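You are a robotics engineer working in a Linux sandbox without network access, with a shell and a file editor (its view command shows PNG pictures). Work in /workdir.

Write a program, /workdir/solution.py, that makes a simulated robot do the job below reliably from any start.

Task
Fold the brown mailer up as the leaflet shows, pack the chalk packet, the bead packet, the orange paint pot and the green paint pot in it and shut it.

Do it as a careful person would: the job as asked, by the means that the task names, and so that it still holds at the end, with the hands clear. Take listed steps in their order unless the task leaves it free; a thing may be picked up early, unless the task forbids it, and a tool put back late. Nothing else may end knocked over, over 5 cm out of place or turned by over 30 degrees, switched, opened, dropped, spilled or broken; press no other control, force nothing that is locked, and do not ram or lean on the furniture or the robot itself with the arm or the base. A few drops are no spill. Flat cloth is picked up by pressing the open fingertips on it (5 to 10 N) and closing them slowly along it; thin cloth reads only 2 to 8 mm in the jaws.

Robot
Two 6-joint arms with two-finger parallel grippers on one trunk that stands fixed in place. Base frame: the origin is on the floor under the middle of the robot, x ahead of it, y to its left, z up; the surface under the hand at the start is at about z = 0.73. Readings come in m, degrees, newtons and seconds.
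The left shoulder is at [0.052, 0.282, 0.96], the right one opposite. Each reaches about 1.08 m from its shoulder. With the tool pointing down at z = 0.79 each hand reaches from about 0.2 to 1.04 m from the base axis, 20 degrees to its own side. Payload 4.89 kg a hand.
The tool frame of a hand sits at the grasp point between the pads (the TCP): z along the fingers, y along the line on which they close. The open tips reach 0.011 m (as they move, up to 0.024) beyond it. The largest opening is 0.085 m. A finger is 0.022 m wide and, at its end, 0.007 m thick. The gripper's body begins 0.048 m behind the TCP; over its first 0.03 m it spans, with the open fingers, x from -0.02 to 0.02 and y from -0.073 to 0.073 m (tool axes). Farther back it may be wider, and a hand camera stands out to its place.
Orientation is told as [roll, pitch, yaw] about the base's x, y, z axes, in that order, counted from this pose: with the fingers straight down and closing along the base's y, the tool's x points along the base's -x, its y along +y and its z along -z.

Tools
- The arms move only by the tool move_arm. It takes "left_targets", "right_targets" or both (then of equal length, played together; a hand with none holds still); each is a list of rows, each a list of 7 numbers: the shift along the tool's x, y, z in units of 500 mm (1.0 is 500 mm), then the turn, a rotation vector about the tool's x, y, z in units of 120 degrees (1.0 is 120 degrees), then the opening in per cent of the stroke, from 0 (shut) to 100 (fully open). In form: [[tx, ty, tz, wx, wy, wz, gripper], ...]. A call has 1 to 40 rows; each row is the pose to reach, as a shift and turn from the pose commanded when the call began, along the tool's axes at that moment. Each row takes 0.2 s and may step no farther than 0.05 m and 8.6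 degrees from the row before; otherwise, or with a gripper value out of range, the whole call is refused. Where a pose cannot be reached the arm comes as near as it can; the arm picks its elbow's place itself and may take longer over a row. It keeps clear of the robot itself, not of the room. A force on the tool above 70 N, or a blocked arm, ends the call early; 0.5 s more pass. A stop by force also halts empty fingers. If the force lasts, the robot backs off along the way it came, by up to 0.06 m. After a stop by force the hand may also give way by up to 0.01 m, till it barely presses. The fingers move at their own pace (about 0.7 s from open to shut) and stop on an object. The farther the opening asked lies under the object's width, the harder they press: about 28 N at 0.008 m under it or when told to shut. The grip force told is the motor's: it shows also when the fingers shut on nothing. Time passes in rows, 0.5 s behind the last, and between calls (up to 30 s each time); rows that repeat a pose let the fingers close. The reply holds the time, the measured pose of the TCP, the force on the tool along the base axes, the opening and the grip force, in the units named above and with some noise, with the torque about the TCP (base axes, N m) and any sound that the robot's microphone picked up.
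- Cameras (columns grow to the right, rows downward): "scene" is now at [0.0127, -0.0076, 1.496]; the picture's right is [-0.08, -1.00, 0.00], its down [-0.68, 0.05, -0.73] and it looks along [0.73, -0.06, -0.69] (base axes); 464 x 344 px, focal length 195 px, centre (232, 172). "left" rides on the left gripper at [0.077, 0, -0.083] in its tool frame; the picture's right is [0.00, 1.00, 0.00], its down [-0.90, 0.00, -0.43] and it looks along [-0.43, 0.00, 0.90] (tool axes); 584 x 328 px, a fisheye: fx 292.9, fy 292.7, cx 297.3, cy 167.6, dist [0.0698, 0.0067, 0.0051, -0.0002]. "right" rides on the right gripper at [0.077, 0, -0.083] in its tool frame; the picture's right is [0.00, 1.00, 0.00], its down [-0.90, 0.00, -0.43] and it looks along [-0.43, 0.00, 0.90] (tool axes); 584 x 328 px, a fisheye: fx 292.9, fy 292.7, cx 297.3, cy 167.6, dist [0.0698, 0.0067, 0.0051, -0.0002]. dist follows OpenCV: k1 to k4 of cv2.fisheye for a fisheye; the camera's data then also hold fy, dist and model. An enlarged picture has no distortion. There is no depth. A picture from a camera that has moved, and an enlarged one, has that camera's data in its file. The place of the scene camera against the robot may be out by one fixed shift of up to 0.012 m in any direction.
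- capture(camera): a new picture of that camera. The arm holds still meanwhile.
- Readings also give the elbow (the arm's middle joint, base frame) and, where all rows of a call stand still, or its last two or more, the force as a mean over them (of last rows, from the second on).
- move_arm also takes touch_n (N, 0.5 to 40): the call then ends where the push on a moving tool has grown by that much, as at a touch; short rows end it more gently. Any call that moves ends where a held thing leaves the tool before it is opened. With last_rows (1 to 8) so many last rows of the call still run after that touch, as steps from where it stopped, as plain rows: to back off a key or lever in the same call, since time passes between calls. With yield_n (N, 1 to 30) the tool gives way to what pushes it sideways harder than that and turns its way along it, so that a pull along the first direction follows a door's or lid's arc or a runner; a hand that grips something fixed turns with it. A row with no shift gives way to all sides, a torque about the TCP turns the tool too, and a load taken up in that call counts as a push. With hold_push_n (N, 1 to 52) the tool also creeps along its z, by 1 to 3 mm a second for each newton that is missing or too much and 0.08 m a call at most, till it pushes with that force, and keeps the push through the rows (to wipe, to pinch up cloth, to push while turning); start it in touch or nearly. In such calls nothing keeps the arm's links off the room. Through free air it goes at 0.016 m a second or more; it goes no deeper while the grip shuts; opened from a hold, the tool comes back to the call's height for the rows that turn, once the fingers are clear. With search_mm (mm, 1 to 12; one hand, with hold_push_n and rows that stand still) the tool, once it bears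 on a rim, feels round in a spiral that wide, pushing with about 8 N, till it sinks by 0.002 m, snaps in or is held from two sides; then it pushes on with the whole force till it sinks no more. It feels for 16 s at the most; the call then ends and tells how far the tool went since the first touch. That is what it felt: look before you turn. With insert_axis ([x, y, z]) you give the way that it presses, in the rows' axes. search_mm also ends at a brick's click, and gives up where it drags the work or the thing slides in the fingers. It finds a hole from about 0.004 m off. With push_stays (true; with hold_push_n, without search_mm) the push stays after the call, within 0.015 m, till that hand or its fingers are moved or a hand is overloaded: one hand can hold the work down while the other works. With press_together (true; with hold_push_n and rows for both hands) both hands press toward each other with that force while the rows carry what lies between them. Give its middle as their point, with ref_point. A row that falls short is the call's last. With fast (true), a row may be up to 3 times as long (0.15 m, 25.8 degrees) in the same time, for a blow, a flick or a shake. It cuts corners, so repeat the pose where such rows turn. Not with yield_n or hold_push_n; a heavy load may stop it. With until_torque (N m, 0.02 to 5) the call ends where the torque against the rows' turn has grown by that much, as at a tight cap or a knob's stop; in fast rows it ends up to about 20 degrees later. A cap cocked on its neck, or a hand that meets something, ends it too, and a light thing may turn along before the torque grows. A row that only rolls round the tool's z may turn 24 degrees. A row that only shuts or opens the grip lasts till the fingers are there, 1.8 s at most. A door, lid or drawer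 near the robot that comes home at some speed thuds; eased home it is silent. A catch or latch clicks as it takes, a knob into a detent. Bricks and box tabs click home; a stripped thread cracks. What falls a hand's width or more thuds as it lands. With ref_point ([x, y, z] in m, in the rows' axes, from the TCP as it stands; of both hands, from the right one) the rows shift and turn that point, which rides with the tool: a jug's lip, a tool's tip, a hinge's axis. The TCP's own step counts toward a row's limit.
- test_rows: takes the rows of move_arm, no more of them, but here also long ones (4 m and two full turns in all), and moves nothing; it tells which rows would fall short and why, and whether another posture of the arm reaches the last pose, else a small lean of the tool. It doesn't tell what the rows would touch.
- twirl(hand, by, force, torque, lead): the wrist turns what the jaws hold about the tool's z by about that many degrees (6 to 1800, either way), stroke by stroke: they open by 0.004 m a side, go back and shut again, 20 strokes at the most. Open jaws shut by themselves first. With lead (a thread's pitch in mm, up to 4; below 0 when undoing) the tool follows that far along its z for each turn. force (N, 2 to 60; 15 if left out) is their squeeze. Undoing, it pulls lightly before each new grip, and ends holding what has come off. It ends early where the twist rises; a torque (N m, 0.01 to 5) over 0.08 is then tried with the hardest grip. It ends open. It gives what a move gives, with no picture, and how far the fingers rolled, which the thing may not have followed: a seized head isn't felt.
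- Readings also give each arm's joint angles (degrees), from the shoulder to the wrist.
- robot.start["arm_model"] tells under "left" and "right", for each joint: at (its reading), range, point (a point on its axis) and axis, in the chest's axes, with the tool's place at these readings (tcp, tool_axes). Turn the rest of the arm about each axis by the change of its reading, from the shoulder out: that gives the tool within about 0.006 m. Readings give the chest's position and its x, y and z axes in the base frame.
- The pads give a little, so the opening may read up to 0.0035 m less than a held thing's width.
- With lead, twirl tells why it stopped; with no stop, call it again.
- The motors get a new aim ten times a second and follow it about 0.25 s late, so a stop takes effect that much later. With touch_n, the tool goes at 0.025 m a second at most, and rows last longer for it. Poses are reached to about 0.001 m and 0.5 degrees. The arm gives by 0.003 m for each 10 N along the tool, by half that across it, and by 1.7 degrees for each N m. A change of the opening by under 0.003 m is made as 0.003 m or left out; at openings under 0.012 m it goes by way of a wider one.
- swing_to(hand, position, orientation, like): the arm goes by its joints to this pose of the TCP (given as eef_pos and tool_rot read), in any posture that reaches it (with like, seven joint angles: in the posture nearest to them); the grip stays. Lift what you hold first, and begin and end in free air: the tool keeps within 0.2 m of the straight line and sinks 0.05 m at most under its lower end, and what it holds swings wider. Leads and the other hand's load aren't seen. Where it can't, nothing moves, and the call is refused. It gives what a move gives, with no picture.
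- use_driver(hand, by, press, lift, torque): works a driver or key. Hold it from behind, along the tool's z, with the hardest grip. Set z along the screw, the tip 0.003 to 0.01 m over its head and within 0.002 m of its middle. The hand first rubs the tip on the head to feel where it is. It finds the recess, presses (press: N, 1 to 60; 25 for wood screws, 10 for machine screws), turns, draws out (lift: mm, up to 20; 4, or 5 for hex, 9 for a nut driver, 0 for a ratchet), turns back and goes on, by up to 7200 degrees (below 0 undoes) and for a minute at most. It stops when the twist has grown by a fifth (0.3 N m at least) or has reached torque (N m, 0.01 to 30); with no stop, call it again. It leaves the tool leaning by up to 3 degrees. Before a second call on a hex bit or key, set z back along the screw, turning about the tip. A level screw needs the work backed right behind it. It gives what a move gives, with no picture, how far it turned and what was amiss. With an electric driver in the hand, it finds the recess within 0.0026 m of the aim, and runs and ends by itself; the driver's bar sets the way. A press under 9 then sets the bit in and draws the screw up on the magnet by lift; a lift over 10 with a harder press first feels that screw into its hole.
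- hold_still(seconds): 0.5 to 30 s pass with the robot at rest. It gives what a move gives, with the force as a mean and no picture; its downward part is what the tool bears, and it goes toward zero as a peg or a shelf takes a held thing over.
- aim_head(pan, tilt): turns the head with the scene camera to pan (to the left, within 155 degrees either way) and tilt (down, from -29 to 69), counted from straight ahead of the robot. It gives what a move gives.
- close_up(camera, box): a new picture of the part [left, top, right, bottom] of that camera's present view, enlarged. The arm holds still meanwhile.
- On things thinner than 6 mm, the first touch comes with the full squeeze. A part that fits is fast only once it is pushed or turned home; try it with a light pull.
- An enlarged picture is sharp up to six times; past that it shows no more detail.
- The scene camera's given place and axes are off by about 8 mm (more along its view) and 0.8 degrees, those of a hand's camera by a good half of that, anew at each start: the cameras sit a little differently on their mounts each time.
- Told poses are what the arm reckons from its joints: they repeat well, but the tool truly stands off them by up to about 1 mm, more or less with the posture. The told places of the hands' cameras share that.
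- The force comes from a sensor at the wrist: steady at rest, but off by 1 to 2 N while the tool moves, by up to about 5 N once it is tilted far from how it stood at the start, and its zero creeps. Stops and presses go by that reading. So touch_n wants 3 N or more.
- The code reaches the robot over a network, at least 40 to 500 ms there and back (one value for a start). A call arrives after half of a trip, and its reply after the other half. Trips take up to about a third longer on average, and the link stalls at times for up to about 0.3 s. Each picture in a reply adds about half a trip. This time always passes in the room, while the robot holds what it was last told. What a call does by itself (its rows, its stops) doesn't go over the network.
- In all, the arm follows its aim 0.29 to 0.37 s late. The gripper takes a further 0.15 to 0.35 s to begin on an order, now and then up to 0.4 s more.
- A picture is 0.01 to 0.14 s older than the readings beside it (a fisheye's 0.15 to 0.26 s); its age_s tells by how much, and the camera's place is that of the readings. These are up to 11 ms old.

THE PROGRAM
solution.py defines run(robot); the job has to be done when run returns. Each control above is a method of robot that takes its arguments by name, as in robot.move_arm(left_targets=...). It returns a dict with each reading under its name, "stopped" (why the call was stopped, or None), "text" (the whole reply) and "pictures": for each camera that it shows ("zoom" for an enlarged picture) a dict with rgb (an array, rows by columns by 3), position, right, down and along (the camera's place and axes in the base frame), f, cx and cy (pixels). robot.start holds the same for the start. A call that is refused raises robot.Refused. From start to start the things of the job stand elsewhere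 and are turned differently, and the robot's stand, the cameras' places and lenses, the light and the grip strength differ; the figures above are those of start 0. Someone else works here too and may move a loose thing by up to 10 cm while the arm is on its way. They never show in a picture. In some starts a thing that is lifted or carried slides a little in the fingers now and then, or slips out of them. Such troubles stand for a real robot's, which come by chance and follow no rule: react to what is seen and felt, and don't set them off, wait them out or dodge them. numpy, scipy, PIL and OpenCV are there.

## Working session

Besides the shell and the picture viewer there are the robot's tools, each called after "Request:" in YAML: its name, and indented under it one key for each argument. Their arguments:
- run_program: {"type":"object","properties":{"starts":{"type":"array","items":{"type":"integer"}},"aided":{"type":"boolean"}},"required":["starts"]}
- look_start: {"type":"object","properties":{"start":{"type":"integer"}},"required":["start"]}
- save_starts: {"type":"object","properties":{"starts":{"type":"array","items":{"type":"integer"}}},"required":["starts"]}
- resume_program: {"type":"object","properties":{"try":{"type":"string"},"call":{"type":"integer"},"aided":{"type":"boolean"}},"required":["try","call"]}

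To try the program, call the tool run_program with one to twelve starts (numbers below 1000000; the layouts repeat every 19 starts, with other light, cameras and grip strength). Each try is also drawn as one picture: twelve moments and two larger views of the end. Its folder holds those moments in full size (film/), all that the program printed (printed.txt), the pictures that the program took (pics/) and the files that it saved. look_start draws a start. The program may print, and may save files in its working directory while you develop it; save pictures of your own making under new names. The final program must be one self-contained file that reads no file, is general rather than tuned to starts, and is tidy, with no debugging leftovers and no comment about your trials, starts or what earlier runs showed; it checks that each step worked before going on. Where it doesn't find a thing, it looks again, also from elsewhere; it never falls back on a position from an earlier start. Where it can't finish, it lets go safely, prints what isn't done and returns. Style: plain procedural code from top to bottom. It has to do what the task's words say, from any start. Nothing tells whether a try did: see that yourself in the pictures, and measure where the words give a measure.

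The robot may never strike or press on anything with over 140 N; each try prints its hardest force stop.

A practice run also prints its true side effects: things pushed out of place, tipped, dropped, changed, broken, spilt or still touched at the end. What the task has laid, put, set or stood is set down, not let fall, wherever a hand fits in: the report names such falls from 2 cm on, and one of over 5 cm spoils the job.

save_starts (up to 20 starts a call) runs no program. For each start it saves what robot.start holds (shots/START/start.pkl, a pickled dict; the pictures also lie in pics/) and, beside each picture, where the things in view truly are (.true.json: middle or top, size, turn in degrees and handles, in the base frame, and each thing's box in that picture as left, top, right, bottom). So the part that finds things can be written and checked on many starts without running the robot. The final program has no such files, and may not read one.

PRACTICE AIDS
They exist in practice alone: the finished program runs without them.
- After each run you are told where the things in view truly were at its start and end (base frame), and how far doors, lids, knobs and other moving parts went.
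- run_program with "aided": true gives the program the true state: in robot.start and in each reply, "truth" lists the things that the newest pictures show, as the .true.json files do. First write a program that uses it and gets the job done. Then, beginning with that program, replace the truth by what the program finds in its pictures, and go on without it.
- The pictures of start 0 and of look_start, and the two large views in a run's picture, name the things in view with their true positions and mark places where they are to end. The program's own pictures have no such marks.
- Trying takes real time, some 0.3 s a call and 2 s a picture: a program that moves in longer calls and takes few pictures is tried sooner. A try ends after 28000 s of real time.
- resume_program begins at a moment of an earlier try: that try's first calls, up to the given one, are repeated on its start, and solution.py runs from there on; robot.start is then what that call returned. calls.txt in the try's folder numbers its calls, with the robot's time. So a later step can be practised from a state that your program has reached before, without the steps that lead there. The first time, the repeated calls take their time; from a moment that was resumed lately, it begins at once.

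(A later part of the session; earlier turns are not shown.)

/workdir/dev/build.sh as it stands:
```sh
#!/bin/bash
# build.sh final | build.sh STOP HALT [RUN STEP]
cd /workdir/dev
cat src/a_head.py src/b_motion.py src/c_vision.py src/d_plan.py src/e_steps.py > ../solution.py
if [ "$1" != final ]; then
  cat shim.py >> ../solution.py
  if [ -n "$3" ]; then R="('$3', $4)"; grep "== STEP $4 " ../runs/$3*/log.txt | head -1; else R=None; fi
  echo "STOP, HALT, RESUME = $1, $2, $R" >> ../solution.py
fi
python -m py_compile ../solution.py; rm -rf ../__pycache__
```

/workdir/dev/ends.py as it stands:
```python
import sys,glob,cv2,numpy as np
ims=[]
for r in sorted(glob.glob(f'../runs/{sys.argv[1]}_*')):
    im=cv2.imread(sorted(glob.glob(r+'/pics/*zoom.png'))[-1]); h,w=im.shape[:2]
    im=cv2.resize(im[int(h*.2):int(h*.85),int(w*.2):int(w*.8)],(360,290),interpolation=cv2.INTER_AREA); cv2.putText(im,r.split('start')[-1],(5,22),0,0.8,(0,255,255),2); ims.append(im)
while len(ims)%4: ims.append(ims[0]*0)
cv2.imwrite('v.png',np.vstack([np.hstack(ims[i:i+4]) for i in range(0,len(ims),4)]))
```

View /workdir/dev/v.png

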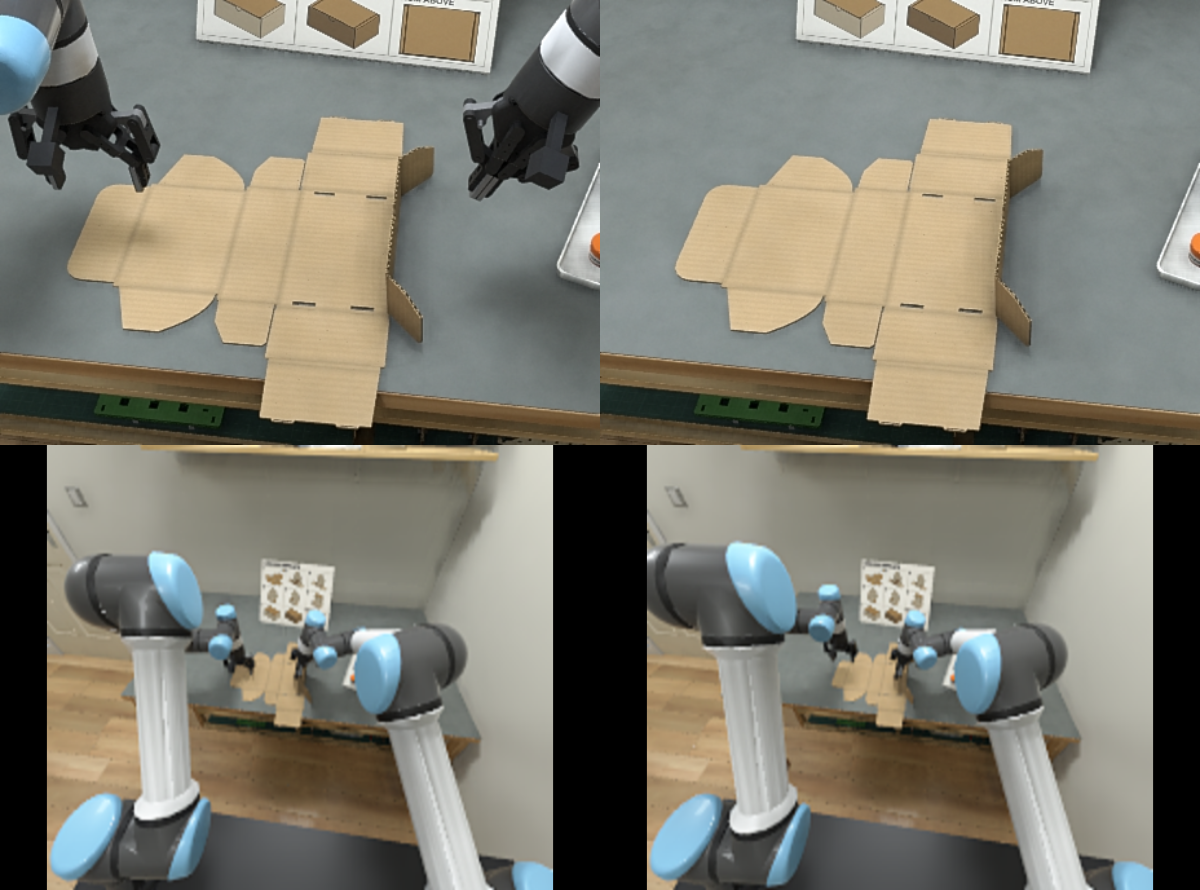

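```bash
cd /workdir/dev; ./build.sh final; cp -r src src_bak7; cd ..; awk 'length>120' solution.py | wc -l; grep -c "shim" solution.py
```

```text
0
0
```

Request:
run_program:
  starts: [130,131,132,133,134,135,136,137,138,139,140,141]

```text
start 130: the program ran to its end; ended at 815 s after 332 calls; force stops 0; side effects: none; picture: runs/071_start130/film.png
truly, at the start (base frame, m): brown mailer middle [0.691, 0.141, 0.731], turned -128.0 degrees; chalk packet middle [0.737, -0.285, 0.744], turned 71.0 degrees; brown mailer inside top [0.694, 0.138, 0.733], turned -128.0 degrees; bead packet middle [0.761, -0.217, 0.745], turned 71.0 degrees; orange paint pot middle [0.839, -0.32, 0.746], turned 71.0 degrees; green paint pot middle [0.862, -0.252, 0.746], turned 71.0 degrees; brown mailer right front ear middle [0.55, 0.107, 0.731], turned to -0.0 degrees (shut 90.0, open 0.0); brown mailer right outer wall middle [0.614, 0.044, 0.731], turned to -0.0 degrees (shut 90.0, open 0.0); brown mailer right wall top middle [0.592, 0.016, 0.731], turned to 0.0 degrees (shut 90.0, open 0.0); brown mailer front wall middle [0.619, 0.197, 0.731], turned to 0.0 degrees (shut 90.0, open 0.0); brown mailer right inner wall middle [0.571, -0.012, 0.731], turned to 0.0 degrees (shut 90.0, open 0.0); goods tray middle [0.782, -0.263, 0.736], turned 71.0 degrees; brown mailer right back ear middle [0.691, -0.004, 0.731], turned to 0.0 degrees (shut 90.0, open 0.0); brown mailer back wall middle [0.763, 0.084, 0.731], turned to -0.0 degrees (shut 90.0, open 0.0); brown mailer left front ear middle [0.69, 0.286, 0.731], turned to -0.0 degrees (shut 90.0, open 0.0); brown mailer left outer wall middle [0.767, 0.238, 0.731], turned to -0.0 degrees (shut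 90.0, open 0.0)
truly, at the end (base frame, m): brown mailer middle [0.715, 0.141, 0.731], turned -90.0 degrees; chalk packet middle [0.724, 0.198, 0.743], turned 90.0 degrees; brown mailer inside top [0.719, 0.141, 0.733], turned -90.0 degrees; bead packet middle [0.723, 0.083, 0.744], turned 89.0 degrees; orange paint pot middle [0.749, 0.14, 0.745], turned 64.0 degrees; green paint pot middle [0.702, 0.14, 0.745], turned 59.0 degrees
truly, parts that move: brown mailer right front ear turns from 90 (shut) to 0 (open) degrees: -0 at the start, -77.9 to 149.2 on the way, 89.5 at the end; brown mailer right outer wall turns from 90 (shut) to 0 (open) degrees: -0 at the start, -0.1 to 90.4 on the way, 89.7 at the end; brown mailer right wall top turns from 90 (shut) to 0 (open) degrees: 0 at the start, -3.2 to 80.1 on the way, 78.4 at the end; brown mailer front wall turns from 90 (shut) to 0 (open) degrees: 0 at the start, 0 to 161.1 on the way, 89.3 at the end; brown mailer right inner wall turns from 90 (shut) to 0 (open) degrees: 0 at the start, -0.1 to 122.5 on the way, 100.6 at the end; brown mailer right back ear turns from 90 (shut) to 0 (open) degrees: 0 at the start, -67 to 145.3 on the way, 89.5 at the end; brown mailer back wall turns from 90 (shut) to 0 (open) degrees: -0 at the start, -0 to 159.6 on the way, 91.1 at the end; brown mailer left front ear turns from 90 (shut) to 0 (open) degrees: -0 at the start, -77.9 to 146.7 on the way, 89.5 at the end
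The mailer is folded, packed and shut.

start 131: the program ran to its end; ended at 785 s after 343 calls; force stops 0; side effects: none; picture: runs/071_start131/film.png
truly, at the start (base frame, m): brown mailer middle [0.696, 0.162, 0.731], turned -93.0 degrees; chalk packet middle [0.723, -0.224, 0.744], turned 45.0 degrees; brown mailer inside top [0.7, 0.162, 0.733], turned -93.0 degrees; bead packet middle [0.774, -0.173, 0.745], turned 45.0 degrees; orange paint pot middle [0.799, -0.299, 0.746], turned 45.0 degrees; green paint pot middle [0.85, -0.249, 0.746], turned 45.0 degrees; brown mailer left front ear middle [0.613, 0.281, 0.731], turned to -0.0 degrees (shut 90.0, open 0.0); brown mailer front wall middle [0.605, 0.167, 0.731], turned to 0.0 degrees (shut 90.0, open 0.0); brown mailer left outer wall middle [0.704, 0.285, 0.731], turned to -0.0 degrees (shut 90.0, open 0.0); brown mailer left wall top middle [0.706, 0.321, 0.731], turned to 0.0 degrees (shut 90.0, open 0.0); brown mailer left inner wall middle [0.708, 0.356, 0.731], turned to 0.0 degrees (shut 90.0, open 0.0); brown mailer right front ear middle [0.599, 0.054, 0.731], turned to -0.0 degrees (shut 90.0, open 0.0); brown mailer left back ear middle [0.793, 0.27, 0.731], turned to 0.0 degrees (shut 90.0, open 0.0); brown mailer back wall middle [0.788, 0.156, 0.731], turned to -0.0 degrees (shut 90.0, open 0.0); brown mailer right outer wall middle [0.689, 0.039, 0.731], turned to -0.0 degrees (shut 90.0, open 0.0); brown mailer right wall top middle [0.687, 0.003, 0.731], turned to 0.0 degrees (shut 90.0, open 0.0)
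truly, at the end (base frame, m): brown mailer middle [0.677, 0.169, 0.731], turned -89.0 degrees; chalk packet middle [0.681, 0.225, 0.743], turned 90.0 degrees; brown mailer inside top [0.681, 0.169, 0.733], turned -89.0 degrees; bead packet middle [0.682, 0.112, 0.744], turned 91.0 degrees; orange paint pot middle [0.708, 0.169, 0.745], turned 43.0 degrees; green paint pot middle [0.66, 0.168, 0.745], turned 34.0 degrees; brown mailer left wall top middle [0.675, 0.256, 0.797], turned to 79.4 degrees (shut 90.0, open 0.0); brown mailer left front ear middle [0.642, 0.256, 0.763], turned to 89.5 degrees (shut 90.0, open 0.0); brown mailer left outer wall middle [0.675, 0.26, 0.764], turned to 89.7 degrees (shut 90.0, open 0.0); brown mailer left inner wall middle [0.675, 0.253, 0.766], turned to 99.9 degrees (shut 90.0, open 0.0); brown mailer left lid wing middle [0.676, 0.249, 0.77], turned to 89.1 degrees (shut 90.0, open 0.0); brown mailer left back ear middle [0.707, 0.257, 0.762], turned to 89.5 degrees (shut 90.0, open 0.0)
truly, parts that move: brown mailer left front ear turns from 90 (shut) to 0 (open) degrees: -0 at the start, -77.8 to 149 on the way, 89.5 at the end; brown mailer front wall turns from 90 (shut) to 0 (open) degrees: 0 at the start, 0 to 161.1 on the way, 89.3 at the end; brown mailer left outer wall turns from 90 (shut) to 0 (open) degrees: -0 at the start, -0.1 to 90.5 on the way, 89.7 at the end; brown mailer left wall top turns from 90 (shut) to 0 (open) degrees: 0 at the start, -3.3 to 80.8 on the way, 79.4 at the end; brown mailer left inner wall turns from 90 (shut) to 0 (open) degrees: 0 at the start, -0.1 to 126.4 on the way, 99.9 at the end; brown mailer right front ear turns from 90 (shut) to 0 (open) degrees: -0 at the start, -77.8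 to 148 on the way, 89.5 at the end; brown mailer left back ear turns from 90 (shut) to 0 (open) degrees: 0 at the start, -68.3 to 148.8 on the way, 89.5 at the end; brown mailer back wall turns from 90 (shut) to 0 (open) degrees: -0 at the start, -0 to 159.9 on the way, 91.1 at the end
The mailer is folded, packed and shut.

start 132: the program ran to its end; ended at 877 s after 349 calls; force stops 0; side effects: none; picture: runs/071_start132/film.png
truly, at the start (base frame, m): brown mailer middle [0.787, 0.187, 0.731], turned -69.0 degrees; chalk packet middle [0.886, -0.292, 0.744], turned 161.0 degrees; brown mailer inside top [0.791, 0.188, 0.733], turned -69.0 degrees; bead packet middle [0.818, -0.268, 0.745], turned 161.0 degrees; orange paint pot middle [0.921, -0.191, 0.746], turned 161.0 degrees; green paint pot middle [0.853, -0.167, 0.746], turned 161.0 degrees; brown mailer left front ear middle [0.663, 0.261, 0.731], turned to -0.0 degrees (shut 90.0, open 0.0); brown mailer front wall middle [0.702, 0.154, 0.731], turned to 0.0 degrees (shut 90.0, open 0.0); brown mailer left outer wall middle [0.743, 0.302, 0.731], turned to -0.0 degrees (shut 90.0, open 0.0); brown mailer left wall top middle [0.731, 0.335, 0.731], turned to 0.0 degrees (shut 90.0, open 0.0); brown mailer left inner wall middle [0.718, 0.368, 0.731], turned to 0.0 degrees (shut 90.0, open 0.0); brown mailer left back ear middle [0.831, 0.325, 0.731], turned to 0.0 degrees (shut 90.0, open 0.0); brown mailer right front ear middle [0.743, 0.048, 0.731], turned to -0.0 degrees (shut 90.0, open 0.0); brown mailer back wall middle [0.873, 0.219, 0.731], turned to -0.0 degrees (shut 90.0, open 0.0); brown mailer right outer wall middle [0.831, 0.071, 0.731], turned to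 -0.0 degrees (shut 90.0, open 0.0); goods tray middle [0.863, -0.247, 0.736], turned 161.0 degrees
truly, at the end (base frame, m): brown mailer middle [0.757, 0.151, 0.731], turned -89.0 degrees; chalk packet middle [0.759, 0.207, 0.743], turned 91.0 degrees; brown mailer inside top [0.761, 0.151, 0.733], turned -89.0 degrees; bead packet middle [0.761, 0.093, 0.744], turned 92.0 degrees; orange paint pot middle [0.787, 0.151, 0.745], turned 145.0 degrees; green paint pot middle [0.738, 0.15, 0.745], turned 143.0 degrees
truly, parts that move: brown mailer left front ear turns from 90 (shut) to 0 (open) degrees: -0 at the start, -77.2 to 148.1 on the way, 89.5 at the end; brown mailer front wall turns from 90 (shut) to 0 (open) degrees: 0 at the start, 0 to 160.9 on the way, 89.2 at the end; brown mailer left outer wall turns from 90 (shut) to 0 (open) degrees: -0 at the start, -0.1 to 90.5 on the way, 89.7 at the end; brown mailer left wall top turns from 90 (shut) to 0 (open) degrees: 0 at the start, -3.2 to 80.4 on the way, 78.8 at the end; brown mailer left inner wall turns from 90 (shut) to 0 (open) degrees: 0 at the start, -0.1 to 127 on the way, 100.4 at the end; brown mailer left back ear turns from 90 (shut) to 0 (open) degrees: 0 at the start, -63.5 to 148.4 on the way, 89.5 at the end; brown mailer right front ear turns from 90 (shut) to 0 (open) degrees: -0 at the start, -77.2 to 146.9 on the way, 89.5 at the end; brown mailer back wall turns from 90 (shut) to 0 (open) degrees: -0 at the start, -0 to 158.6 on the way, 91.1 at the end
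The mailer is folded, packed and shut.

start 133: the program ran to its end; ended at 895 s after 381 calls; force stops 1, the hardest at 70 N; side effects: none; picture: runs/071_start133/film.png
truly, at the start (base frame, m): brown mailer middle [0.772, 0.2, 0.731], turned -97.0 degrees; chalk packet middle [0.897, -0.291, 0.744], turned 149.0 degrees; brown mailer inside top [0.776, 0.2, 0.733], turned -97.0 degrees; bead packet middle [0.836, -0.254, 0.745], turned 149.0 degrees; orange paint pot middle [0.952, -0.199, 0.746], turned 149.0 degrees; green paint pot middle [0.891, -0.162, 0.746], turned 149.0 degrees; brown mailer front wall middle [0.681, 0.211, 0.731], turned to 0.0 degrees (shut 90.0, open 0.0); brown mailer left front ear middle [0.695, 0.324, 0.731], turned to -0.0 degrees (shut 90.0, open 0.0); brown mailer right front ear middle [0.669, 0.098, 0.731], turned to -0.0 degrees (shut 90.0, open 0.0); brown mailer left outer wall middle [0.786, 0.323, 0.731], turned to -0.0 degrees (shut 90.0, open 0.0); brown mailer left wall top middle [0.79, 0.359, 0.731], turned to 0.0 degrees (shut 90.0, open 0.0); brown mailer left inner wall middle [0.794, 0.394, 0.731], turned to 0.0 degrees (shut 90.0, open 0.0); brown mailer right outer wall middle [0.757, 0.078, 0.731], turned to -0.0 degrees (shut 90.0, open 0.0); brown mailer back wall middle [0.863, 0.19, 0.731], turned to -0.0 degrees (shut 90.0, open 0.0); goods tray middle [0.884, -0.243, 0.736], turned 149.0 degrees; brown mailer left back ear middle [0.874, 0.303, 0.731], turned to 0.0 degrees (shut 90.0, open 0.0)
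truly, at the end (base frame, m): brown mailer middle [0.73, 0.15, 0.731], turned -89.0 degrees; chalk packet middle [0.737, 0.206, 0.743], turned 90.0 degrees; brown mailer inside top [0.734, 0.15, 0.733], turned -89.0 degrees; bead packet middle [0.739, 0.094, 0.744], turned 91.0 degrees; orange paint pot middle [0.763, 0.15, 0.745], turned 136.0 degrees; green paint pot middle [0.721, 0.15, 0.745], turned 133.0 degrees
truly, parts that move: brown mailer front wall turns from 90 (shut) to 0 (open) degrees: 0 at the start, 0 to 160.9 on the way, 89.3 at the end; brown mailer left front ear turns from 90 (shut) to 0 (open) degrees: -0 at the start, -77.2 to 146.8 on the way, 89.5 at the end; brown mailer right front ear turns from 90 (shut) to 0 (open) degrees: -0 at the start, -77.2 to 148.8 on the way, 89.5 at the end; brown mailer left outer wall turns from 90 (shut) to 0 (open) degrees: -0 at the start, -0.1 to 90.5 on the way, 89.7 at the end; brown mailer left wall top turns from 90 (shut) to 0 (open) degrees: 0 at the start, -2.5 to 80.5 on the way, 79.5 at the end; brown mailer left inner wall turns from 90 (shut) to 0 (open) degrees: 0 at the start, 0 to 128.7 on the way, 99.9 at the end; brown mailer right outer wall turns from 90 (shut) to 0 (open) degrees: -0 at the start, -0.1 to 90.4 on the way, 89.7 at the end; brown mailer back wall turns from 90 (shut) to 0 (open) degrees: -0 at the start, -0 to 159.4 on the way, 91.1 at the end
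pack the bead packet: the bead packet is not held by its middle
The mailer is folded, packed and shut.

start 134: the program ran to its end; ended at 859 s after 343 calls; force stops 0; side effects: none; picture: runs/071_start134/film.png
truly, at the start (base frame, m): brown mailer middle [0.638, 0.123, 0.731], turned -106.0 degrees; chalk packet middle [0.779, -0.358, 0.744], turned 170.0 degrees; brown mailer inside top [0.642, 0.122, 0.733], turned -106.0 degrees; bead packet middle [0.708, -0.346, 0.745], turned 170.0 degrees; orange paint pot middle [0.796, -0.253, 0.746], turned 170.0 degrees; green paint pot middle [0.725, -0.241, 0.746], turned 170.0 degrees; brown mailer right front ear middle [0.521, 0.038, 0.731], turned to -0.0 degrees (shut 90.0, open 0.0); brown mailer front wall middle [0.55, 0.148, 0.731], turned to 0.0 degrees (shut 90.0, open 0.0); brown mailer right outer wall middle [0.605, 0.004, 0.731], turned to -0.0 degrees (shut 90.0, open 0.0); brown mailer right wall top middle [0.595, -0.03, 0.731], turned to 0.0 degrees (shut 90.0, open 0.0); brown mailer right inner wall middle [0.586, -0.064, 0.731], turned to 0.0 degrees (shut 90.0, open 0.0); goods tray middle [0.749, -0.318, 0.736], turned 170.0 degrees; brown mailer right back ear middle [0.694, -0.011, 0.731], turned to 0.0 degrees (shut 90.0, open 0.0); brown mailer back wall middle [0.726, 0.099, 0.731], turned to -0.0 degrees (shut 90.0, open 0.0); brown mailer left front ear middle [0.582, 0.257, 0.731], turned to -0.0 degrees (shut 90.0, open 0.0); brown mailer left outer wall middle [0.671, 0.242, 0.731], turned to -0.0 degrees (shut 90.0, open 0.0)
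truly, at the end (base frame, m): brown mailer middle [0.655, 0.118, 0.731], turned -88.0 degrees; chalk packet middle [0.662, 0.173, 0.743], turned 91.0 degrees; brown mailer inside top [0.659, 0.118, 0.733], turned -88.0 degrees; bead packet middle [0.667, 0.061, 0.744], turned 92.0 degrees; orange paint pot middle [0.69, 0.117, 0.745], turned 158.0 degrees; green paint pot middle [0.649, 0.118, 0.745], turned 157.0 degrees; brown mailer left wall top middle [0.652, 0.205, 0.797], turned to 80.1 degrees (shut 90.0, open 0.0); goods tray middle [0.749, -0.318, 0.736], turned 170.0 degrees; brown mailer left front ear middle [0.619, 0.204, 0.763], turned to 89.5 degrees (shut 90.0, open 0.0)
truly, parts that move: brown mailer right front ear turns from 90 (shut) to 0 (open) degrees: -0 at the start, -77.4 to 148.9 on the way, 89.5 at the end; brown mailer front wall turns from 90 (shut) to 0 (open) degrees: 0 at the start, 0 to 161 on the way, 89.3 at the end; brown mailer right outer wall turns from 90 (shut) to 0 (open) degrees: -0 at the start, -0.1 to 90.4 on the way, 89.6 at the end; brown mailer right wall top turns from 90 (shut) to 0 (open) degrees: 0 at the start, -3.1 to 81.6 on the way, 79.8 at the end; brown mailer right inner wall turns from 90 (shut) to 0 (open) degrees: 0 at the start, -0.1 to 123.1 on the way, 99.2 at the end; brown mailer right back ear turns from 90 (shut) to 0 (open) degrees: 0 at the start, -70.3 to 145.2 on the way, 89.5 at the end; brown mailer back wall turns from 90 (shut) to 0 (open) degrees: -0 at the start, -0 to 160.3 on the way, 90.9 at the end; brown mailer left front ear turns from 90 (shut) to 0 (open) degrees: -0 at the start, -77.4 to 150.2 on the way, 89.5 at the end
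The mailer is folded, packed and shut.

start 135: the program ran to its end; ended at 815 s after 346 calls; force stops 0; side effects: none; picture: runs/071_start135/film.png
truly, at the start (base frame, m): brown mailer middle [0.717, 0.169, 0.731], turned -63.0 degrees; chalk packet middle [0.72, -0.248, 0.744], turned 110.0 degrees; brown mailer inside top [0.721, 0.171, 0.733], turned -63.0 degrees; bead packet middle [0.695, -0.18, 0.745], turned 110.0 degrees; orange paint pot middle [0.82, -0.21, 0.746], turned 110.0 degrees; green paint pot middle [0.795, -0.143, 0.746], turned 110.0 degrees; brown mailer left outer wall middle [0.66, 0.279, 0.731], turned to -0.0 degrees (shut 90.0, open 0.0); brown mailer left back ear middle [0.745, 0.312, 0.731], turned to 0.0 degrees (shut 90.0, open 0.0); brown mailer left wall top middle [0.644, 0.311, 0.731], turned to 0.0 degrees (shut 90.0, open 0.0); brown mailer back wall middle [0.798, 0.211, 0.731], turned to -0.0 degrees (shut 90.0, open 0.0); brown mailer left front ear middle [0.585, 0.229, 0.731], turned to -0.0 degrees (shut 90.0, open 0.0); brown mailer left inner wall middle [0.627, 0.342, 0.731], turned to 0.0 degrees (shut 90.0, open 0.0); brown mailer front wall middle [0.636, 0.127, 0.731], turned to 0.0 degrees (shut 90.0, open 0.0); brown mailer left lid wing middle [0.831, 0.345, 0.731], turned to 0.0 degrees (shut 90.0, open 0.0); brown mailer lid middle [0.878, 0.253, 0.731], turned to -0.0 degrees (shut 90.0, open 0.0); brown mailer right outer wall middle [0.774, 0.059, 0.731], turned to -0.0 degrees (shut 90.0, open 0.0)
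truly, at the end (base frame, m): brown mailer middle [0.718, 0.182, 0.731], turned -89.0 degrees; chalk packet middle [0.726, 0.237, 0.743], turned 90.0 degrees; brown mailer inside top [0.722, 0.182, 0.733], turned -89.0 degrees; bead packet middle [0.724, 0.127, 0.744], turned 91.0 degrees; orange paint pot middle [0.755, 0.183, 0.745], turned 95.0 degrees; green paint pot middle [0.703, 0.182, 0.745], turned 90.0 degrees; brown mailer left front ear middle [0.685, 0.269, 0.763], turned to 89.5 degrees (shut 90.0, open 0.0); brown mailer left wall top middle [0.718, 0.269, 0.797], turned to 79.6 degrees (shut 90.0, open 0.0); brown mailer left outer wall middle [0.718, 0.273, 0.764], turned to 89.7 degrees (shut 90.0, open 0.0); brown mailer left inner wall middle [0.718, 0.266, 0.766], turned to 99.7 degrees (shut 90.0, open 0.0); brown mailer left lid wing middle [0.719, 0.262, 0.77], turned to 89.0 degrees (shut 90.0, open 0.0)
truly, parts that move: brown mailer left outer wall turns from 90 (shut) to 0 (open) degrees: -0 at the start, -0.1 to 90.5 on the way, 89.7 at the end; brown mailer left back ear turns from 90 (shut) to 0 (open) degrees: 0 at the start, -70.1 to 148.1 on the way, 89.5 at the end; brown mailer left wall top turns from 90 (shut) to 0 (open) degrees: 0 at the start, -3.3 to 81 on the way, 79.6 at the end; brown mailer back wall turns from 90 (shut) to 0 (open) degrees: -0 at the start, -0 to 160.3 on the way, 90.9 at the end; brown mailer left front ear turns from 90 (shut) to 0 (open) degrees: -0 at the start, -77.2 to 147.8 on the way, 89.5 at the end; brown mailer left inner wall turns from 90 (shut) to 0 (open) degrees: 0 at the start, -0.1 to 128.2 on the way, 99.7 at the end; brown mailer front wall turns from 90 (shut) to 0 (open) degrees: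 0 at the start, 0 to 160.9 on the way, 89.3 at the end; brown mailer left lid wing turns from 90 (shut) to 0 (open) degrees: 0 at the start, 0 to 92.2 on the way, 89 at the end
The mailer is folded, packed and shut.

start 136: the program ran to its end; ended at 911 s after 341 calls; force stops 0; side effects: none; picture: runs/071_start136/film.png
truly, at the start (base frame, m): brown mailer middle [0.571, 0.035, 0.731], turned -106.0 degrees; chalk packet middle [0.808, -0.258, 0.744], turned -118.0 degrees; brown mailer inside top [0.575, 0.034, 0.733], turned -106.0 degrees; bead packet middle [0.774, -0.322, 0.745], turned -118.0 degrees; orange paint pot middle [0.713, -0.208, 0.746], turned -118.0 degrees; green paint pot middle [0.68, -0.272, 0.746], turned -118.0 degrees; brown mailer left outer wall middle [0.605, 0.154, 0.731], turned to -0.0 degrees (shut 90.0, open 0.0); brown mailer left wall top middle [0.614, 0.188, 0.731], turned to 0.0 degrees (shut 90.0, open 0.0); brown mailer left front ear middle [0.515, 0.169, 0.731], turned to -0.0 degrees (shut 90.0, open 0.0); brown mailer left inner wall middle [0.624, 0.222, 0.731], turned to 0.0 degrees (shut 90.0, open 0.0); brown mailer left back ear middle [0.689, 0.12, 0.731], turned to 0.0 degrees (shut 90.0, open 0.0); brown mailer front wall middle [0.483, 0.059, 0.731], turned to 0.0 degrees (shut 90.0, open 0.0); brown mailer back wall middle [0.659, 0.01, 0.731], turned to -0.0 degrees (shut 90.0, open 0.0); brown mailer left lid wing middle [0.774, 0.085, 0.731], turned to 0.0 degrees (shut 90.0, open 0.0); brown mailer right inner wall middle [0.518, -0.153, 0.731], turned to 0.0 degrees (shut 90.0, open 0.0); goods tray middle [0.76, -0.273, 0.736], turned -118.0 degrees
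truly, at the end (base frame, m): brown mailer middle [0.661, 0.12, 0.731], turned -88.0 degrees; chalk packet middle [0.667, 0.175, 0.743], turned -87.0 degrees; brown mailer inside top [0.665, 0.12, 0.733], turned -88.0 degrees; bead packet middle [0.669, 0.064, 0.744], turned -89.0 degrees; orange paint pot middle [0.696, 0.121, 0.745], turned -134.0 degrees; green paint pot middle [0.644, 0.119, 0.745], turned -133.0 degrees; brown mailer left wall top middle [0.658, 0.208, 0.797], turned to 79.0 degrees (shut 90.0, open 0.0); brown mailer left front ear middle [0.625, 0.207, 0.763], turned to 89.5 degrees (shut 90.0, open 0.0)
truly, parts that move: brown mailer left outer wall turns from 90 (shut) to 0 (open) degrees: -0 at the start, -0.1 to 90.4 on the way, 89.7 at the end; brown mailer left wall top turns from 90 (shut) to 0 (open) degrees: 0 at the start, -3.2 to 81.1 on the way, 79 at the end; brown mailer left front ear turns from 90 (shut) to 0 (open) degrees: -0 at the start, -78.4 to 147.6 on the way, 89.5 at the end; brown mailer left inner wall turns from 90 (shut) to 0 (open) degrees: 0 at the start, -0.1 to 126.9 on the way, 100.3 at the end; brown mailer left back ear turns from 90 (shut) to 0 (open) degrees: 0 at the start, -68.4 to 149.3 on the way, 89.5 at the end; brown mailer front wall turns from 90 (shut) to 0 (open) degrees: 0 at the start, 0 to 161.3 on the way, 89.3 at the end; brown mailer back wall turns from 90 (shut) to 0 (open) degrees: -0 at the start, -0 to 159.8 on the way, 91.1 at the end; brown mailer left lid wing turns from 90 (shut) to 0 (open) degrees: 0 at the start, -0.2 to 91.4 on the way, 89 at the end
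The mailer is folded, packed and shut.

start 137: the program ran to its end; ended at 901 s after 351 calls; force stops 0; side effects: none; picture: runs/071_start137/film.png
truly, at the start (base frame, m): brown mailer middle [0.758, 0.037, 0.731], turned -55.0 degrees; chalk packet middle [0.825, -0.253, 0.744], turned -71.0 degrees; brown mailer inside top [0.761, 0.039, 0.733], turned -55.0 degrees; bead packet middle [0.848, -0.321, 0.745], turned -71.0 degrees; orange paint pot middle [0.724, -0.288, 0.746], turned -71.0 degrees; green paint pot middle [0.747, -0.356, 0.746], turned -71.0 degrees; brown mailer left front ear middle [0.619, 0.079, 0.731], turned to -0.0 degrees (shut 90.0, open 0.0); brown mailer left outer wall middle [0.687, 0.138, 0.731], turned to -0.0 degrees (shut 90.0, open 0.0); brown mailer left wall top middle [0.667, 0.168, 0.731], turned to 0.0 degrees (shut 90.0, open 0.0); brown mailer left inner wall middle [0.647, 0.197, 0.731], turned to 0.0 degrees (shut 90.0, open 0.0); brown mailer front wall middle [0.683, -0.015, 0.731], turned to 0.0 degrees (shut 90.0, open 0.0); brown mailer left back ear middle [0.767, 0.182, 0.731], turned to 0.0 degrees (shut 90.0, open 0.0); goods tray middle [0.803, -0.298, 0.736], turned -71.0 degrees; brown mailer back wall middle [0.833, 0.089, 0.731], turned to -0.0 degrees (shut 90.0, open 0.0); brown mailer right front ear middle [0.748, -0.108, 0.731], turned to -0.0 degrees (shut 90.0, open 0.0); brown mailer right outer wall middle [0.828, -0.065, 0.731], turned to -0.0 degrees (shut 90.0, open 0.0)
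truly, at the end (base frame, m): brown mailer middle [0.727, 0.15, 0.731], turned -89.0 degrees; chalk packet middle [0.732, 0.206, 0.743], turned -89.0 degrees; brown mailer inside top [0.731, 0.15, 0.733], turned -89.0 degrees; bead packet middle [0.735, 0.094, 0.744], turned -86.0 degrees; orange paint pot middle [0.76, 0.151, 0.745], turned -81.0 degrees; green paint pot middle [0.71, 0.15, 0.745], turned -75.0 degrees
truly, parts that move: brown mailer left front ear turns from 90 (shut) to 0 (open) degrees: -0 at the start, -78 to 148.6 on the way, 89.5 at the end; brown mailer left outer wall turns from 90 (shut) to 0 (open) degrees: -0 at the start, -0.1 to 90.4 on the way, 89.7 at the end; brown mailer left wall top turns from 90 (shut) to 0 (open) degrees: 0 at the start, -3.2 to 81.7 on the way, 80.6 at the end; brown mailer left inner wall turns from 90 (shut) to 0 (open) degrees: 0 at the start, -0.1 to 125.1 on the way, 98.8 at the end; brown mailer front wall turns from 90 (shut) to 0 (open) degrees: 0 at the start, 0 to 161.2 on the way, 89.3 at the end; brown mailer left back ear turns from 90 (shut) to 0 (open) degrees: 0 at the start, -64.8 to 146.7 on the way, 89.5 at the end; brown mailer back wall turns from 90 (shut) to 0 (open) degrees: -0 at the start, -0 to 159 on the way, 91.1 at the end; brown mailer right front ear turns from 90 (shut) to 0 (open) degrees: -0 at the start, -78 to 149.2 on the way, 89.5 at the end
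The mailer is folded, packed and shut.

start 138: the program ran to its end; ended at 911 s after 336 calls; force stops 0; side effects: none; picture: runs/071_start138/film.png
truly, at the start (base frame, m): brown mailer middle [0.695, 0.1, 0.731], turned -115.0 degrees; chalk packet middle [0.819, -0.216, 0.744], turned -108.0 degrees; brown mailer inside top [0.698, 0.098, 0.733], turned -115.0 degrees; bead packet middle [0.797, -0.284, 0.745], turned -108.0 degrees; orange paint pot middle [0.718, -0.182, 0.746], turned -108.0 degrees; green paint pot middle [0.695, -0.251, 0.746], turned -108.0 degrees; brown mailer left inner wall middle [0.778, 0.276, 0.731], turned to 0.0 degrees (shut 90.0, open 0.0); brown mailer left wall top middle [0.763, 0.244, 0.731], turned to 0.0 degrees (shut 90.0, open 0.0); brown mailer left outer wall middle [0.748, 0.212, 0.731], turned to -0.0 degrees (shut 90.0, open 0.0); brown mailer left front ear middle [0.662, 0.242, 0.731], turned to -0.0 degrees (shut 90.0, open 0.0); brown mailer left back ear middle [0.825, 0.164, 0.731], turned to 0.0 degrees (shut 90.0, open 0.0); brown mailer front wall middle [0.612, 0.139, 0.731], turned to 0.0 degrees (shut 90.0, open 0.0); brown mailer back wall middle [0.778, 0.061, 0.731], turned to -0.0 degrees (shut 90.0, open 0.0); goods tray middle [0.775, -0.239, 0.736], turned -108.0 degrees; brown mailer left lid wing middle [0.904, 0.116, 0.731], turned to 0.0 degrees (shut 90.0, open 0.0); brown mailer lid middle [0.859, 0.022, 0.731], turned to -0.0 degrees (shut 90.0, open 0.0)
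truly, at the end (base frame, m): brown mailer middle [0.692, 0.151, 0.731], turned -89.0 degrees; chalk packet middle [0.698, 0.206, 0.743], turned -89.0 degrees; brown mailer inside top [0.696, 0.151, 0.733], turned -89.0 degrees; bead packet middle [0.699, 0.094, 0.744], turned -90.0 degrees; orange paint pot middle [0.727, 0.151, 0.745], turned -127.0 degrees; green paint pot middle [0.679, 0.151, 0.745], turned -123.0 degrees; brown mailer left wall top middle [0.69, 0.238, 0.797], turned to 79.4 degrees (shut 90.0, open 0.0); brown mailer left front ear middle [0.657, 0.238, 0.763], turned to 89.5 degrees (shut 90.0, open 0.0); brown mailer left outer wall middle [0.69, 0.242, 0.764], turned to 89.7 degrees (shut 90.0, open 0.0)
truly, parts that move: brown mailer left inner wall turns from 90 (shut) to 0 (open) degrees: 0 at the start, -0.1 to 126.7 on the way, 99.9 at the end; brown mailer left wall top turns from 90 (shut) to 0 (open) degrees: 0 at the start, -3.3 to 81.2 on the way, 79.4 at the end; brown mailer left outer wall turns from 90 (shut) to 0 (open) degrees: -0 at the start, -0.1 to 90.5 on the way, 89.7 at the end; brown mailer left front ear turns from 90 (shut) to 0 (open) degrees: -0 at the start, -77.4 to 148.6 on the way, 89.5 at the end; brown mailer left back ear turns from 90 (shut) to 0 (open) degrees: 0 at the start, -71 to 148.6 on the way, 89.5 at the end; brown mailer front wall turns from 90 (shut) to 0 (open) degrees: 0 at the start, 0 to 161 on the way, 89.3 at the end; brown mailer back wall turns from 90 (shut) to 0 (open) degrees: -0 at the start, -0 to 160.5 on the way, 91 at the end; brown mailer left lid wing turns from 90 (shut) to 0 (open) degrees: 0 at the start, -0.4 to 91.7 on the way, 89.1 at the end
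The mailer is folded, packed and shut.

start 139: the program ran to its end; ended at 779 s after 340 calls; force stops 0; side effects: none; picture: runs/071_start139/film.png
truly, at the start (base frame, m): brown mailer middle [0.699, 0.199, 0.731], turned -112.0 degrees; chalk packet middle [0.764, -0.253, 0.744], turned -155.0 degrees; brown mailer inside top [0.703, 0.198, 0.733], turned -112.0 degrees; bead packet middle [0.699, -0.284, 0.745], turned -155.0 degrees; orange paint pot middle [0.719, -0.156, 0.746], turned -155.0 degrees; green paint pot middle [0.654, -0.187, 0.746], turned -155.0 degrees; brown mailer front wall middle [0.615, 0.234, 0.731], turned to 0.0 degrees (shut 90.0, open 0.0); goods tray middle [0.717, -0.237, 0.736], turned -155.0 degrees; brown mailer right front ear middle [0.573, 0.128, 0.731], turned to -0.0 degrees (shut 90.0, open 0.0); brown mailer right outer wall middle [0.652, 0.085, 0.731], turned to -0.0 degrees (shut 90.0, open 0.0); brown mailer left front ear middle [0.659, 0.339, 0.731], turned to -0.0 degrees (shut 90.0, open 0.0); brown mailer right wall top middle [0.639, 0.052, 0.731], turned to 0.0 degrees (shut 90.0, open 0.0); brown mailer left outer wall middle [0.746, 0.314, 0.731], turned to -0.0 degrees (shut 90.0, open 0.0); brown mailer back wall middle [0.784, 0.165, 0.731], turned to -0.0 degrees (shut 90.0, open 0.0); brown mailer right back ear middle [0.739, 0.06, 0.731], turned to 0.0 degrees (shut 90.0, open 0.0); brown mailer right inner wall middle [0.625, 0.019, 0.731], turned to 0.0 degrees (shut 90.0, open 0.0)
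truly, at the end (base frame, m): brown mailer middle [0.71, 0.201, 0.731], turned -89.0 degrees; chalk packet middle [0.715, 0.258, 0.743], turned -89.0 degrees; brown mailer inside top [0.714, 0.201, 0.733], turned -89.0 degrees; bead packet middle [0.716, 0.144, 0.744], turned -89.0 degrees; orange paint pot middle [0.742, 0.201, 0.745], turned -177.0 degrees; green paint pot middle [0.697, 0.2, 0.745], turned -176.0 degrees; brown mailer left wall top middle [0.709, 0.288, 0.797], turned to 79.7 degrees (shut 90.0, open 0.0); brown mailer left front ear middle [0.676, 0.288, 0.763], turned to 89.5 degrees (shut 90.0, open 0.0); goods tray middle [0.717, -0.237, 0.736], turned -155.0 degrees; brown mailer left outer wall middle [0.709, 0.292, 0.764], turned to 89.7 degrees (shut 90.0, open 0.0); brown mailer left inner wall middle [0.709, 0.284, 0.766], turned to 99.6 degrees (shut 90.0, open 0.0); brown mailer left lid wing middle [0.71, 0.28, 0.77], turned to 89.0 degrees (shut 90.0, open 0.0)
truly, parts that move: brown mailer front wall turns from 90 (shut) to 0 (open) degrees: 0 at the start, 0 to 161 on the way, 89.3 at the end; brown mailer right front ear turns from 90 (shut) to 0 (open) degrees: -0 at the start, -77.4 to 149.2 on the way, 89.5 at the end; brown mailer right outer wall turns from 90 (shut) to 0 (open) degrees: -0 at the start, -0.1 to 90.4 on the way, 89.7 at the end; brown mailer left front ear turns from 90 (shut) to 0 (open) degrees: -0 at the start, -77.4 to 147.7 on the way, 89.5 at the end; brown mailer right wall top turns from 90 (shut) to 0 (open) degrees: 0 at the start, -3.1 to 80.2 on the way, 78.5 at the end; brown mailer left outer wall turns from 90 (shut) to 0 (open) degrees: -0 at the start, -0.1 to 90.4 on the way, 89.7 at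 the end; brown mailer back wall turns from 90 (shut) to 0 (open) degrees: -0 at the start, -0 to 159.9 on the way, 91 at the end; brown mailer right back ear turns from 90 (shut) to 0 (open) degrees: 0 at the start, -68.2 to 145.6 on the way, 89.5 at the end
The mailer is folded, packed and shut.

start 140: the program ran to its end; ended at 970 s after 380 calls; force stops 1, the hardest at 70 N; side effects: none; picture: runs/071_start140/film.png
truly, at the start (base frame, m): brown mailer middle [0.75, 0.01, 0.731], turned -69.0 degrees; chalk packet middle [0.807, -0.269, 0.744], turned -100.0 degrees; brown mailer inside top [0.754, 0.011, 0.733], turned -69.0 degrees; bead packet middle [0.795, -0.34, 0.745], turned -100.0 degrees; orange paint pot middle [0.702, -0.251, 0.746], turned -100.0 degrees; green paint pot middle [0.69, -0.322, 0.746], turned -100.0 degrees; goods tray middle [0.767, -0.299, 0.736], turned -100.0 degrees; brown mailer left front ear middle [0.625, 0.083, 0.731], turned to -0.0 degrees (shut 90.0, open 0.0); brown mailer left wall top middle [0.692, 0.158, 0.731], turned to 0.0 degrees (shut 90.0, open 0.0); brown mailer left outer wall middle [0.705, 0.125, 0.731], turned to -0.0 degrees (shut 90.0, open 0.0); brown mailer front wall middle [0.665, -0.023, 0.731], turned to 0.0 degrees (shut 90.0, open 0.0); brown mailer left inner wall middle [0.68, 0.191, 0.731], turned to 0.0 degrees (shut 90.0, open 0.0); brown mailer right front ear middle [0.707, -0.129, 0.731], turned to -0.0 degrees (shut 90.0, open 0.0); brown mailer left back ear middle [0.793, 0.148, 0.731], turned to 0.0 degrees (shut 90.0, open 0.0); brown mailer right inner wall middle [0.82, -0.172, 0.731], turned to 0.0 degrees (shut 90.0, open 0.0); brown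 mailer right wall top middle [0.808, -0.139, 0.731], turned to 0.0 degrees (shut 90.0, open 0.0)
truly, at the end (base frame, m): brown mailer middle [0.697, 0.092, 0.731], turned -89.0 degrees; chalk packet middle [0.698, 0.148, 0.743], turned -87.0 degrees; brown mailer inside top [0.701, 0.092, 0.733], turned -89.0 degrees; bead packet middle [0.702, 0.037, 0.744], turned -91.0 degrees; orange paint pot middle [0.727, 0.092, 0.745], turned -114.0 degrees; green paint pot middle [0.678, 0.091, 0.745], turned -109.0 degrees
truly, parts that move: brown mailer left front ear turns from 90 (shut) to 0 (open) degrees: -0 at the start, -77.7 to 148.9 on the way, 89.5 at the end; brown mailer left wall top turns from 90 (shut) to 0 (open) degrees: 0 at the start, -3.3 to 81.2 on the way, 79.6 at the end; brown mailer left outer wall turns from 90 (shut) to 0 (open) degrees: -0 at the start, -0.1 to 90.5 on the way, 89.7 at the end; brown mailer front wall turns from 90 (shut) to 0 (open) degrees: 0 at the start, 0 to 161.1 on the way, 89.3 at the end; brown mailer left inner wall turns from 90 (shut) to 0 (open) degrees: 0 at the start, -0.1 to 126.3 on the way, 99.7 at the end; brown mailer right front ear turns from 90 (shut) to 0 (open) degrees: -0 at the start, -77.7 to 147.3 on the way, 89.5 at the end; brown mailer left back ear turns from 90 (shut) to 0 (open) degrees: 0 at the start, -59.3 to 147.4 on the way, 89.5 at the end; brown mailer right inner wall turns from 90 (shut) to 0 (open) degrees: 0 at the start, 0 to 123 on the way, 100.2 at the end
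pack the chalk packet: the chalk packet is not held by its middle
The mailer is folded, packed and shut.

start 141: the program ran to its end; ended at 842 s after 362 calls; force stops 0; side effects: none; picture: runs/071_start141/film.png
truly, at the start (base frame, m): brown mailer middle [0.844, 0.274, 0.731], turned 66.0 degrees; chalk packet middle [0.841, -0.173, 0.744], turned 171.0 degrees; brown mailer inside top [0.84, 0.276, 0.733], turned 66.0 degrees; bead packet middle [0.77, -0.161, 0.745], turned 171.0 degrees; orange paint pot middle [0.858, -0.067, 0.746], turned 171.0 degrees; green paint pot middle [0.787, -0.056, 0.746], turned 171.0 degrees; brown mailer left lid wing middle [0.636, 0.252, 0.731], turned to 0.0 degrees (shut 90.0, open 0.0); brown mailer left back ear middle [0.716, 0.206, 0.731], turned to 0.0 degrees (shut 90.0, open 0.0); brown mailer tuck flap middle [0.599, 0.381, 0.731], turned to -0.0 degrees (shut 90.0, open 0.0); brown mailer lid middle [0.678, 0.347, 0.731], turned to -0.0 degrees (shut 90.0, open 0.0); brown mailer back wall middle [0.76, 0.311, 0.731], turned to -0.0 degrees (shut 90.0, open 0.0); brown mailer left inner wall middle [0.766, 0.096, 0.731], turned to 0.0 degrees (shut 90.0, open 0.0); brown mailer left wall top middle [0.78, 0.128, 0.731], turned to 0.0 degrees (shut 90.0, open 0.0); brown mailer left outer wall middle [0.795, 0.161, 0.731], turned to -0.0 degrees (shut 90.0, open 0.0); brown mailer right lid wing middle [0.719, 0.442, 0.731], turned to 0.0 degrees (shut 90.0, open 0.0); goods tray middle [0.811, -0.133, 0.736], turned 171.0 degrees
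truly, at the end (base frame, m): brown mailer middle [0.751, 0.182, 0.731], turned -90.0 degrees; chalk packet middle [0.756, 0.238, 0.743], turned 90.0 degrees; brown mailer inside top [0.755, 0.182, 0.733], turned -90.0 degrees; bead packet middle [0.756, 0.124, 0.744], turned 89.0 degrees; orange paint pot middle [0.781, 0.181, 0.745], turned 147.0 degrees; green paint pot middle [0.734, 0.181, 0.745], turned 143.0 degrees; brown mailer left front ear middle [0.718, 0.269, 0.763], turned to 89.5 degrees (shut 90.0, open 0.0)
truly, parts that move: brown mailer left lid wing turns from 90 (shut) to 0 (open) degrees: 0 at the start, 0 to 92 on the way, 89.1 at the end; brown mailer left back ear turns from 90 (shut) to 0 (open) degrees: 0 at the start, -66.3 to 148.1 on the way, 89.5 at the end; brown mailer tuck flap turns from 90 (shut) to 0 (open) degrees: -0 at the start, -15.3 to 131.8 on the way, 88.4 at the end; brown mailer lid turns from 90 (shut) to 0 (open) degrees: -0 at the start, -52.7 to 91.3 on the way, 91.2 at the end; brown mailer back wall turns from 90 (shut) to 0 (open) degrees: -0 at the start, -0 to 159.4 on the way, 91.1 at the end; brown mailer left inner wall turns from 90 (shut) to 0 (open) degrees: 0 at the start, 0 to 126.4 on the way, 99.7 at the end; brown mailer left wall top turns from 90 (shut) to 0 (open) degrees: 0 at the start, -3.2 to 81.3 on the way, 79.6 at the end; brown mailer left outer wall turns from 90 (shut) to 0 (open) degrees: -0 at the start, -0.1 to 90.5 on the way, 89.7 at the end
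The mailer is folded, packed and shut.
```

```bash
cd /workdir/dev; python ends.py 071; ls -la v.png; wc /workdir/solution.py; ls /workdir /workdir/tries 2>/dev/null | tail -40
```

```text
-rw-r--r-- 1 agent agent 1430422 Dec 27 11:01 v.png
 1490  8647 67712 /workdir/solution.py
/workdir:
dev
pics
runs
shots
solution.py
start0
```

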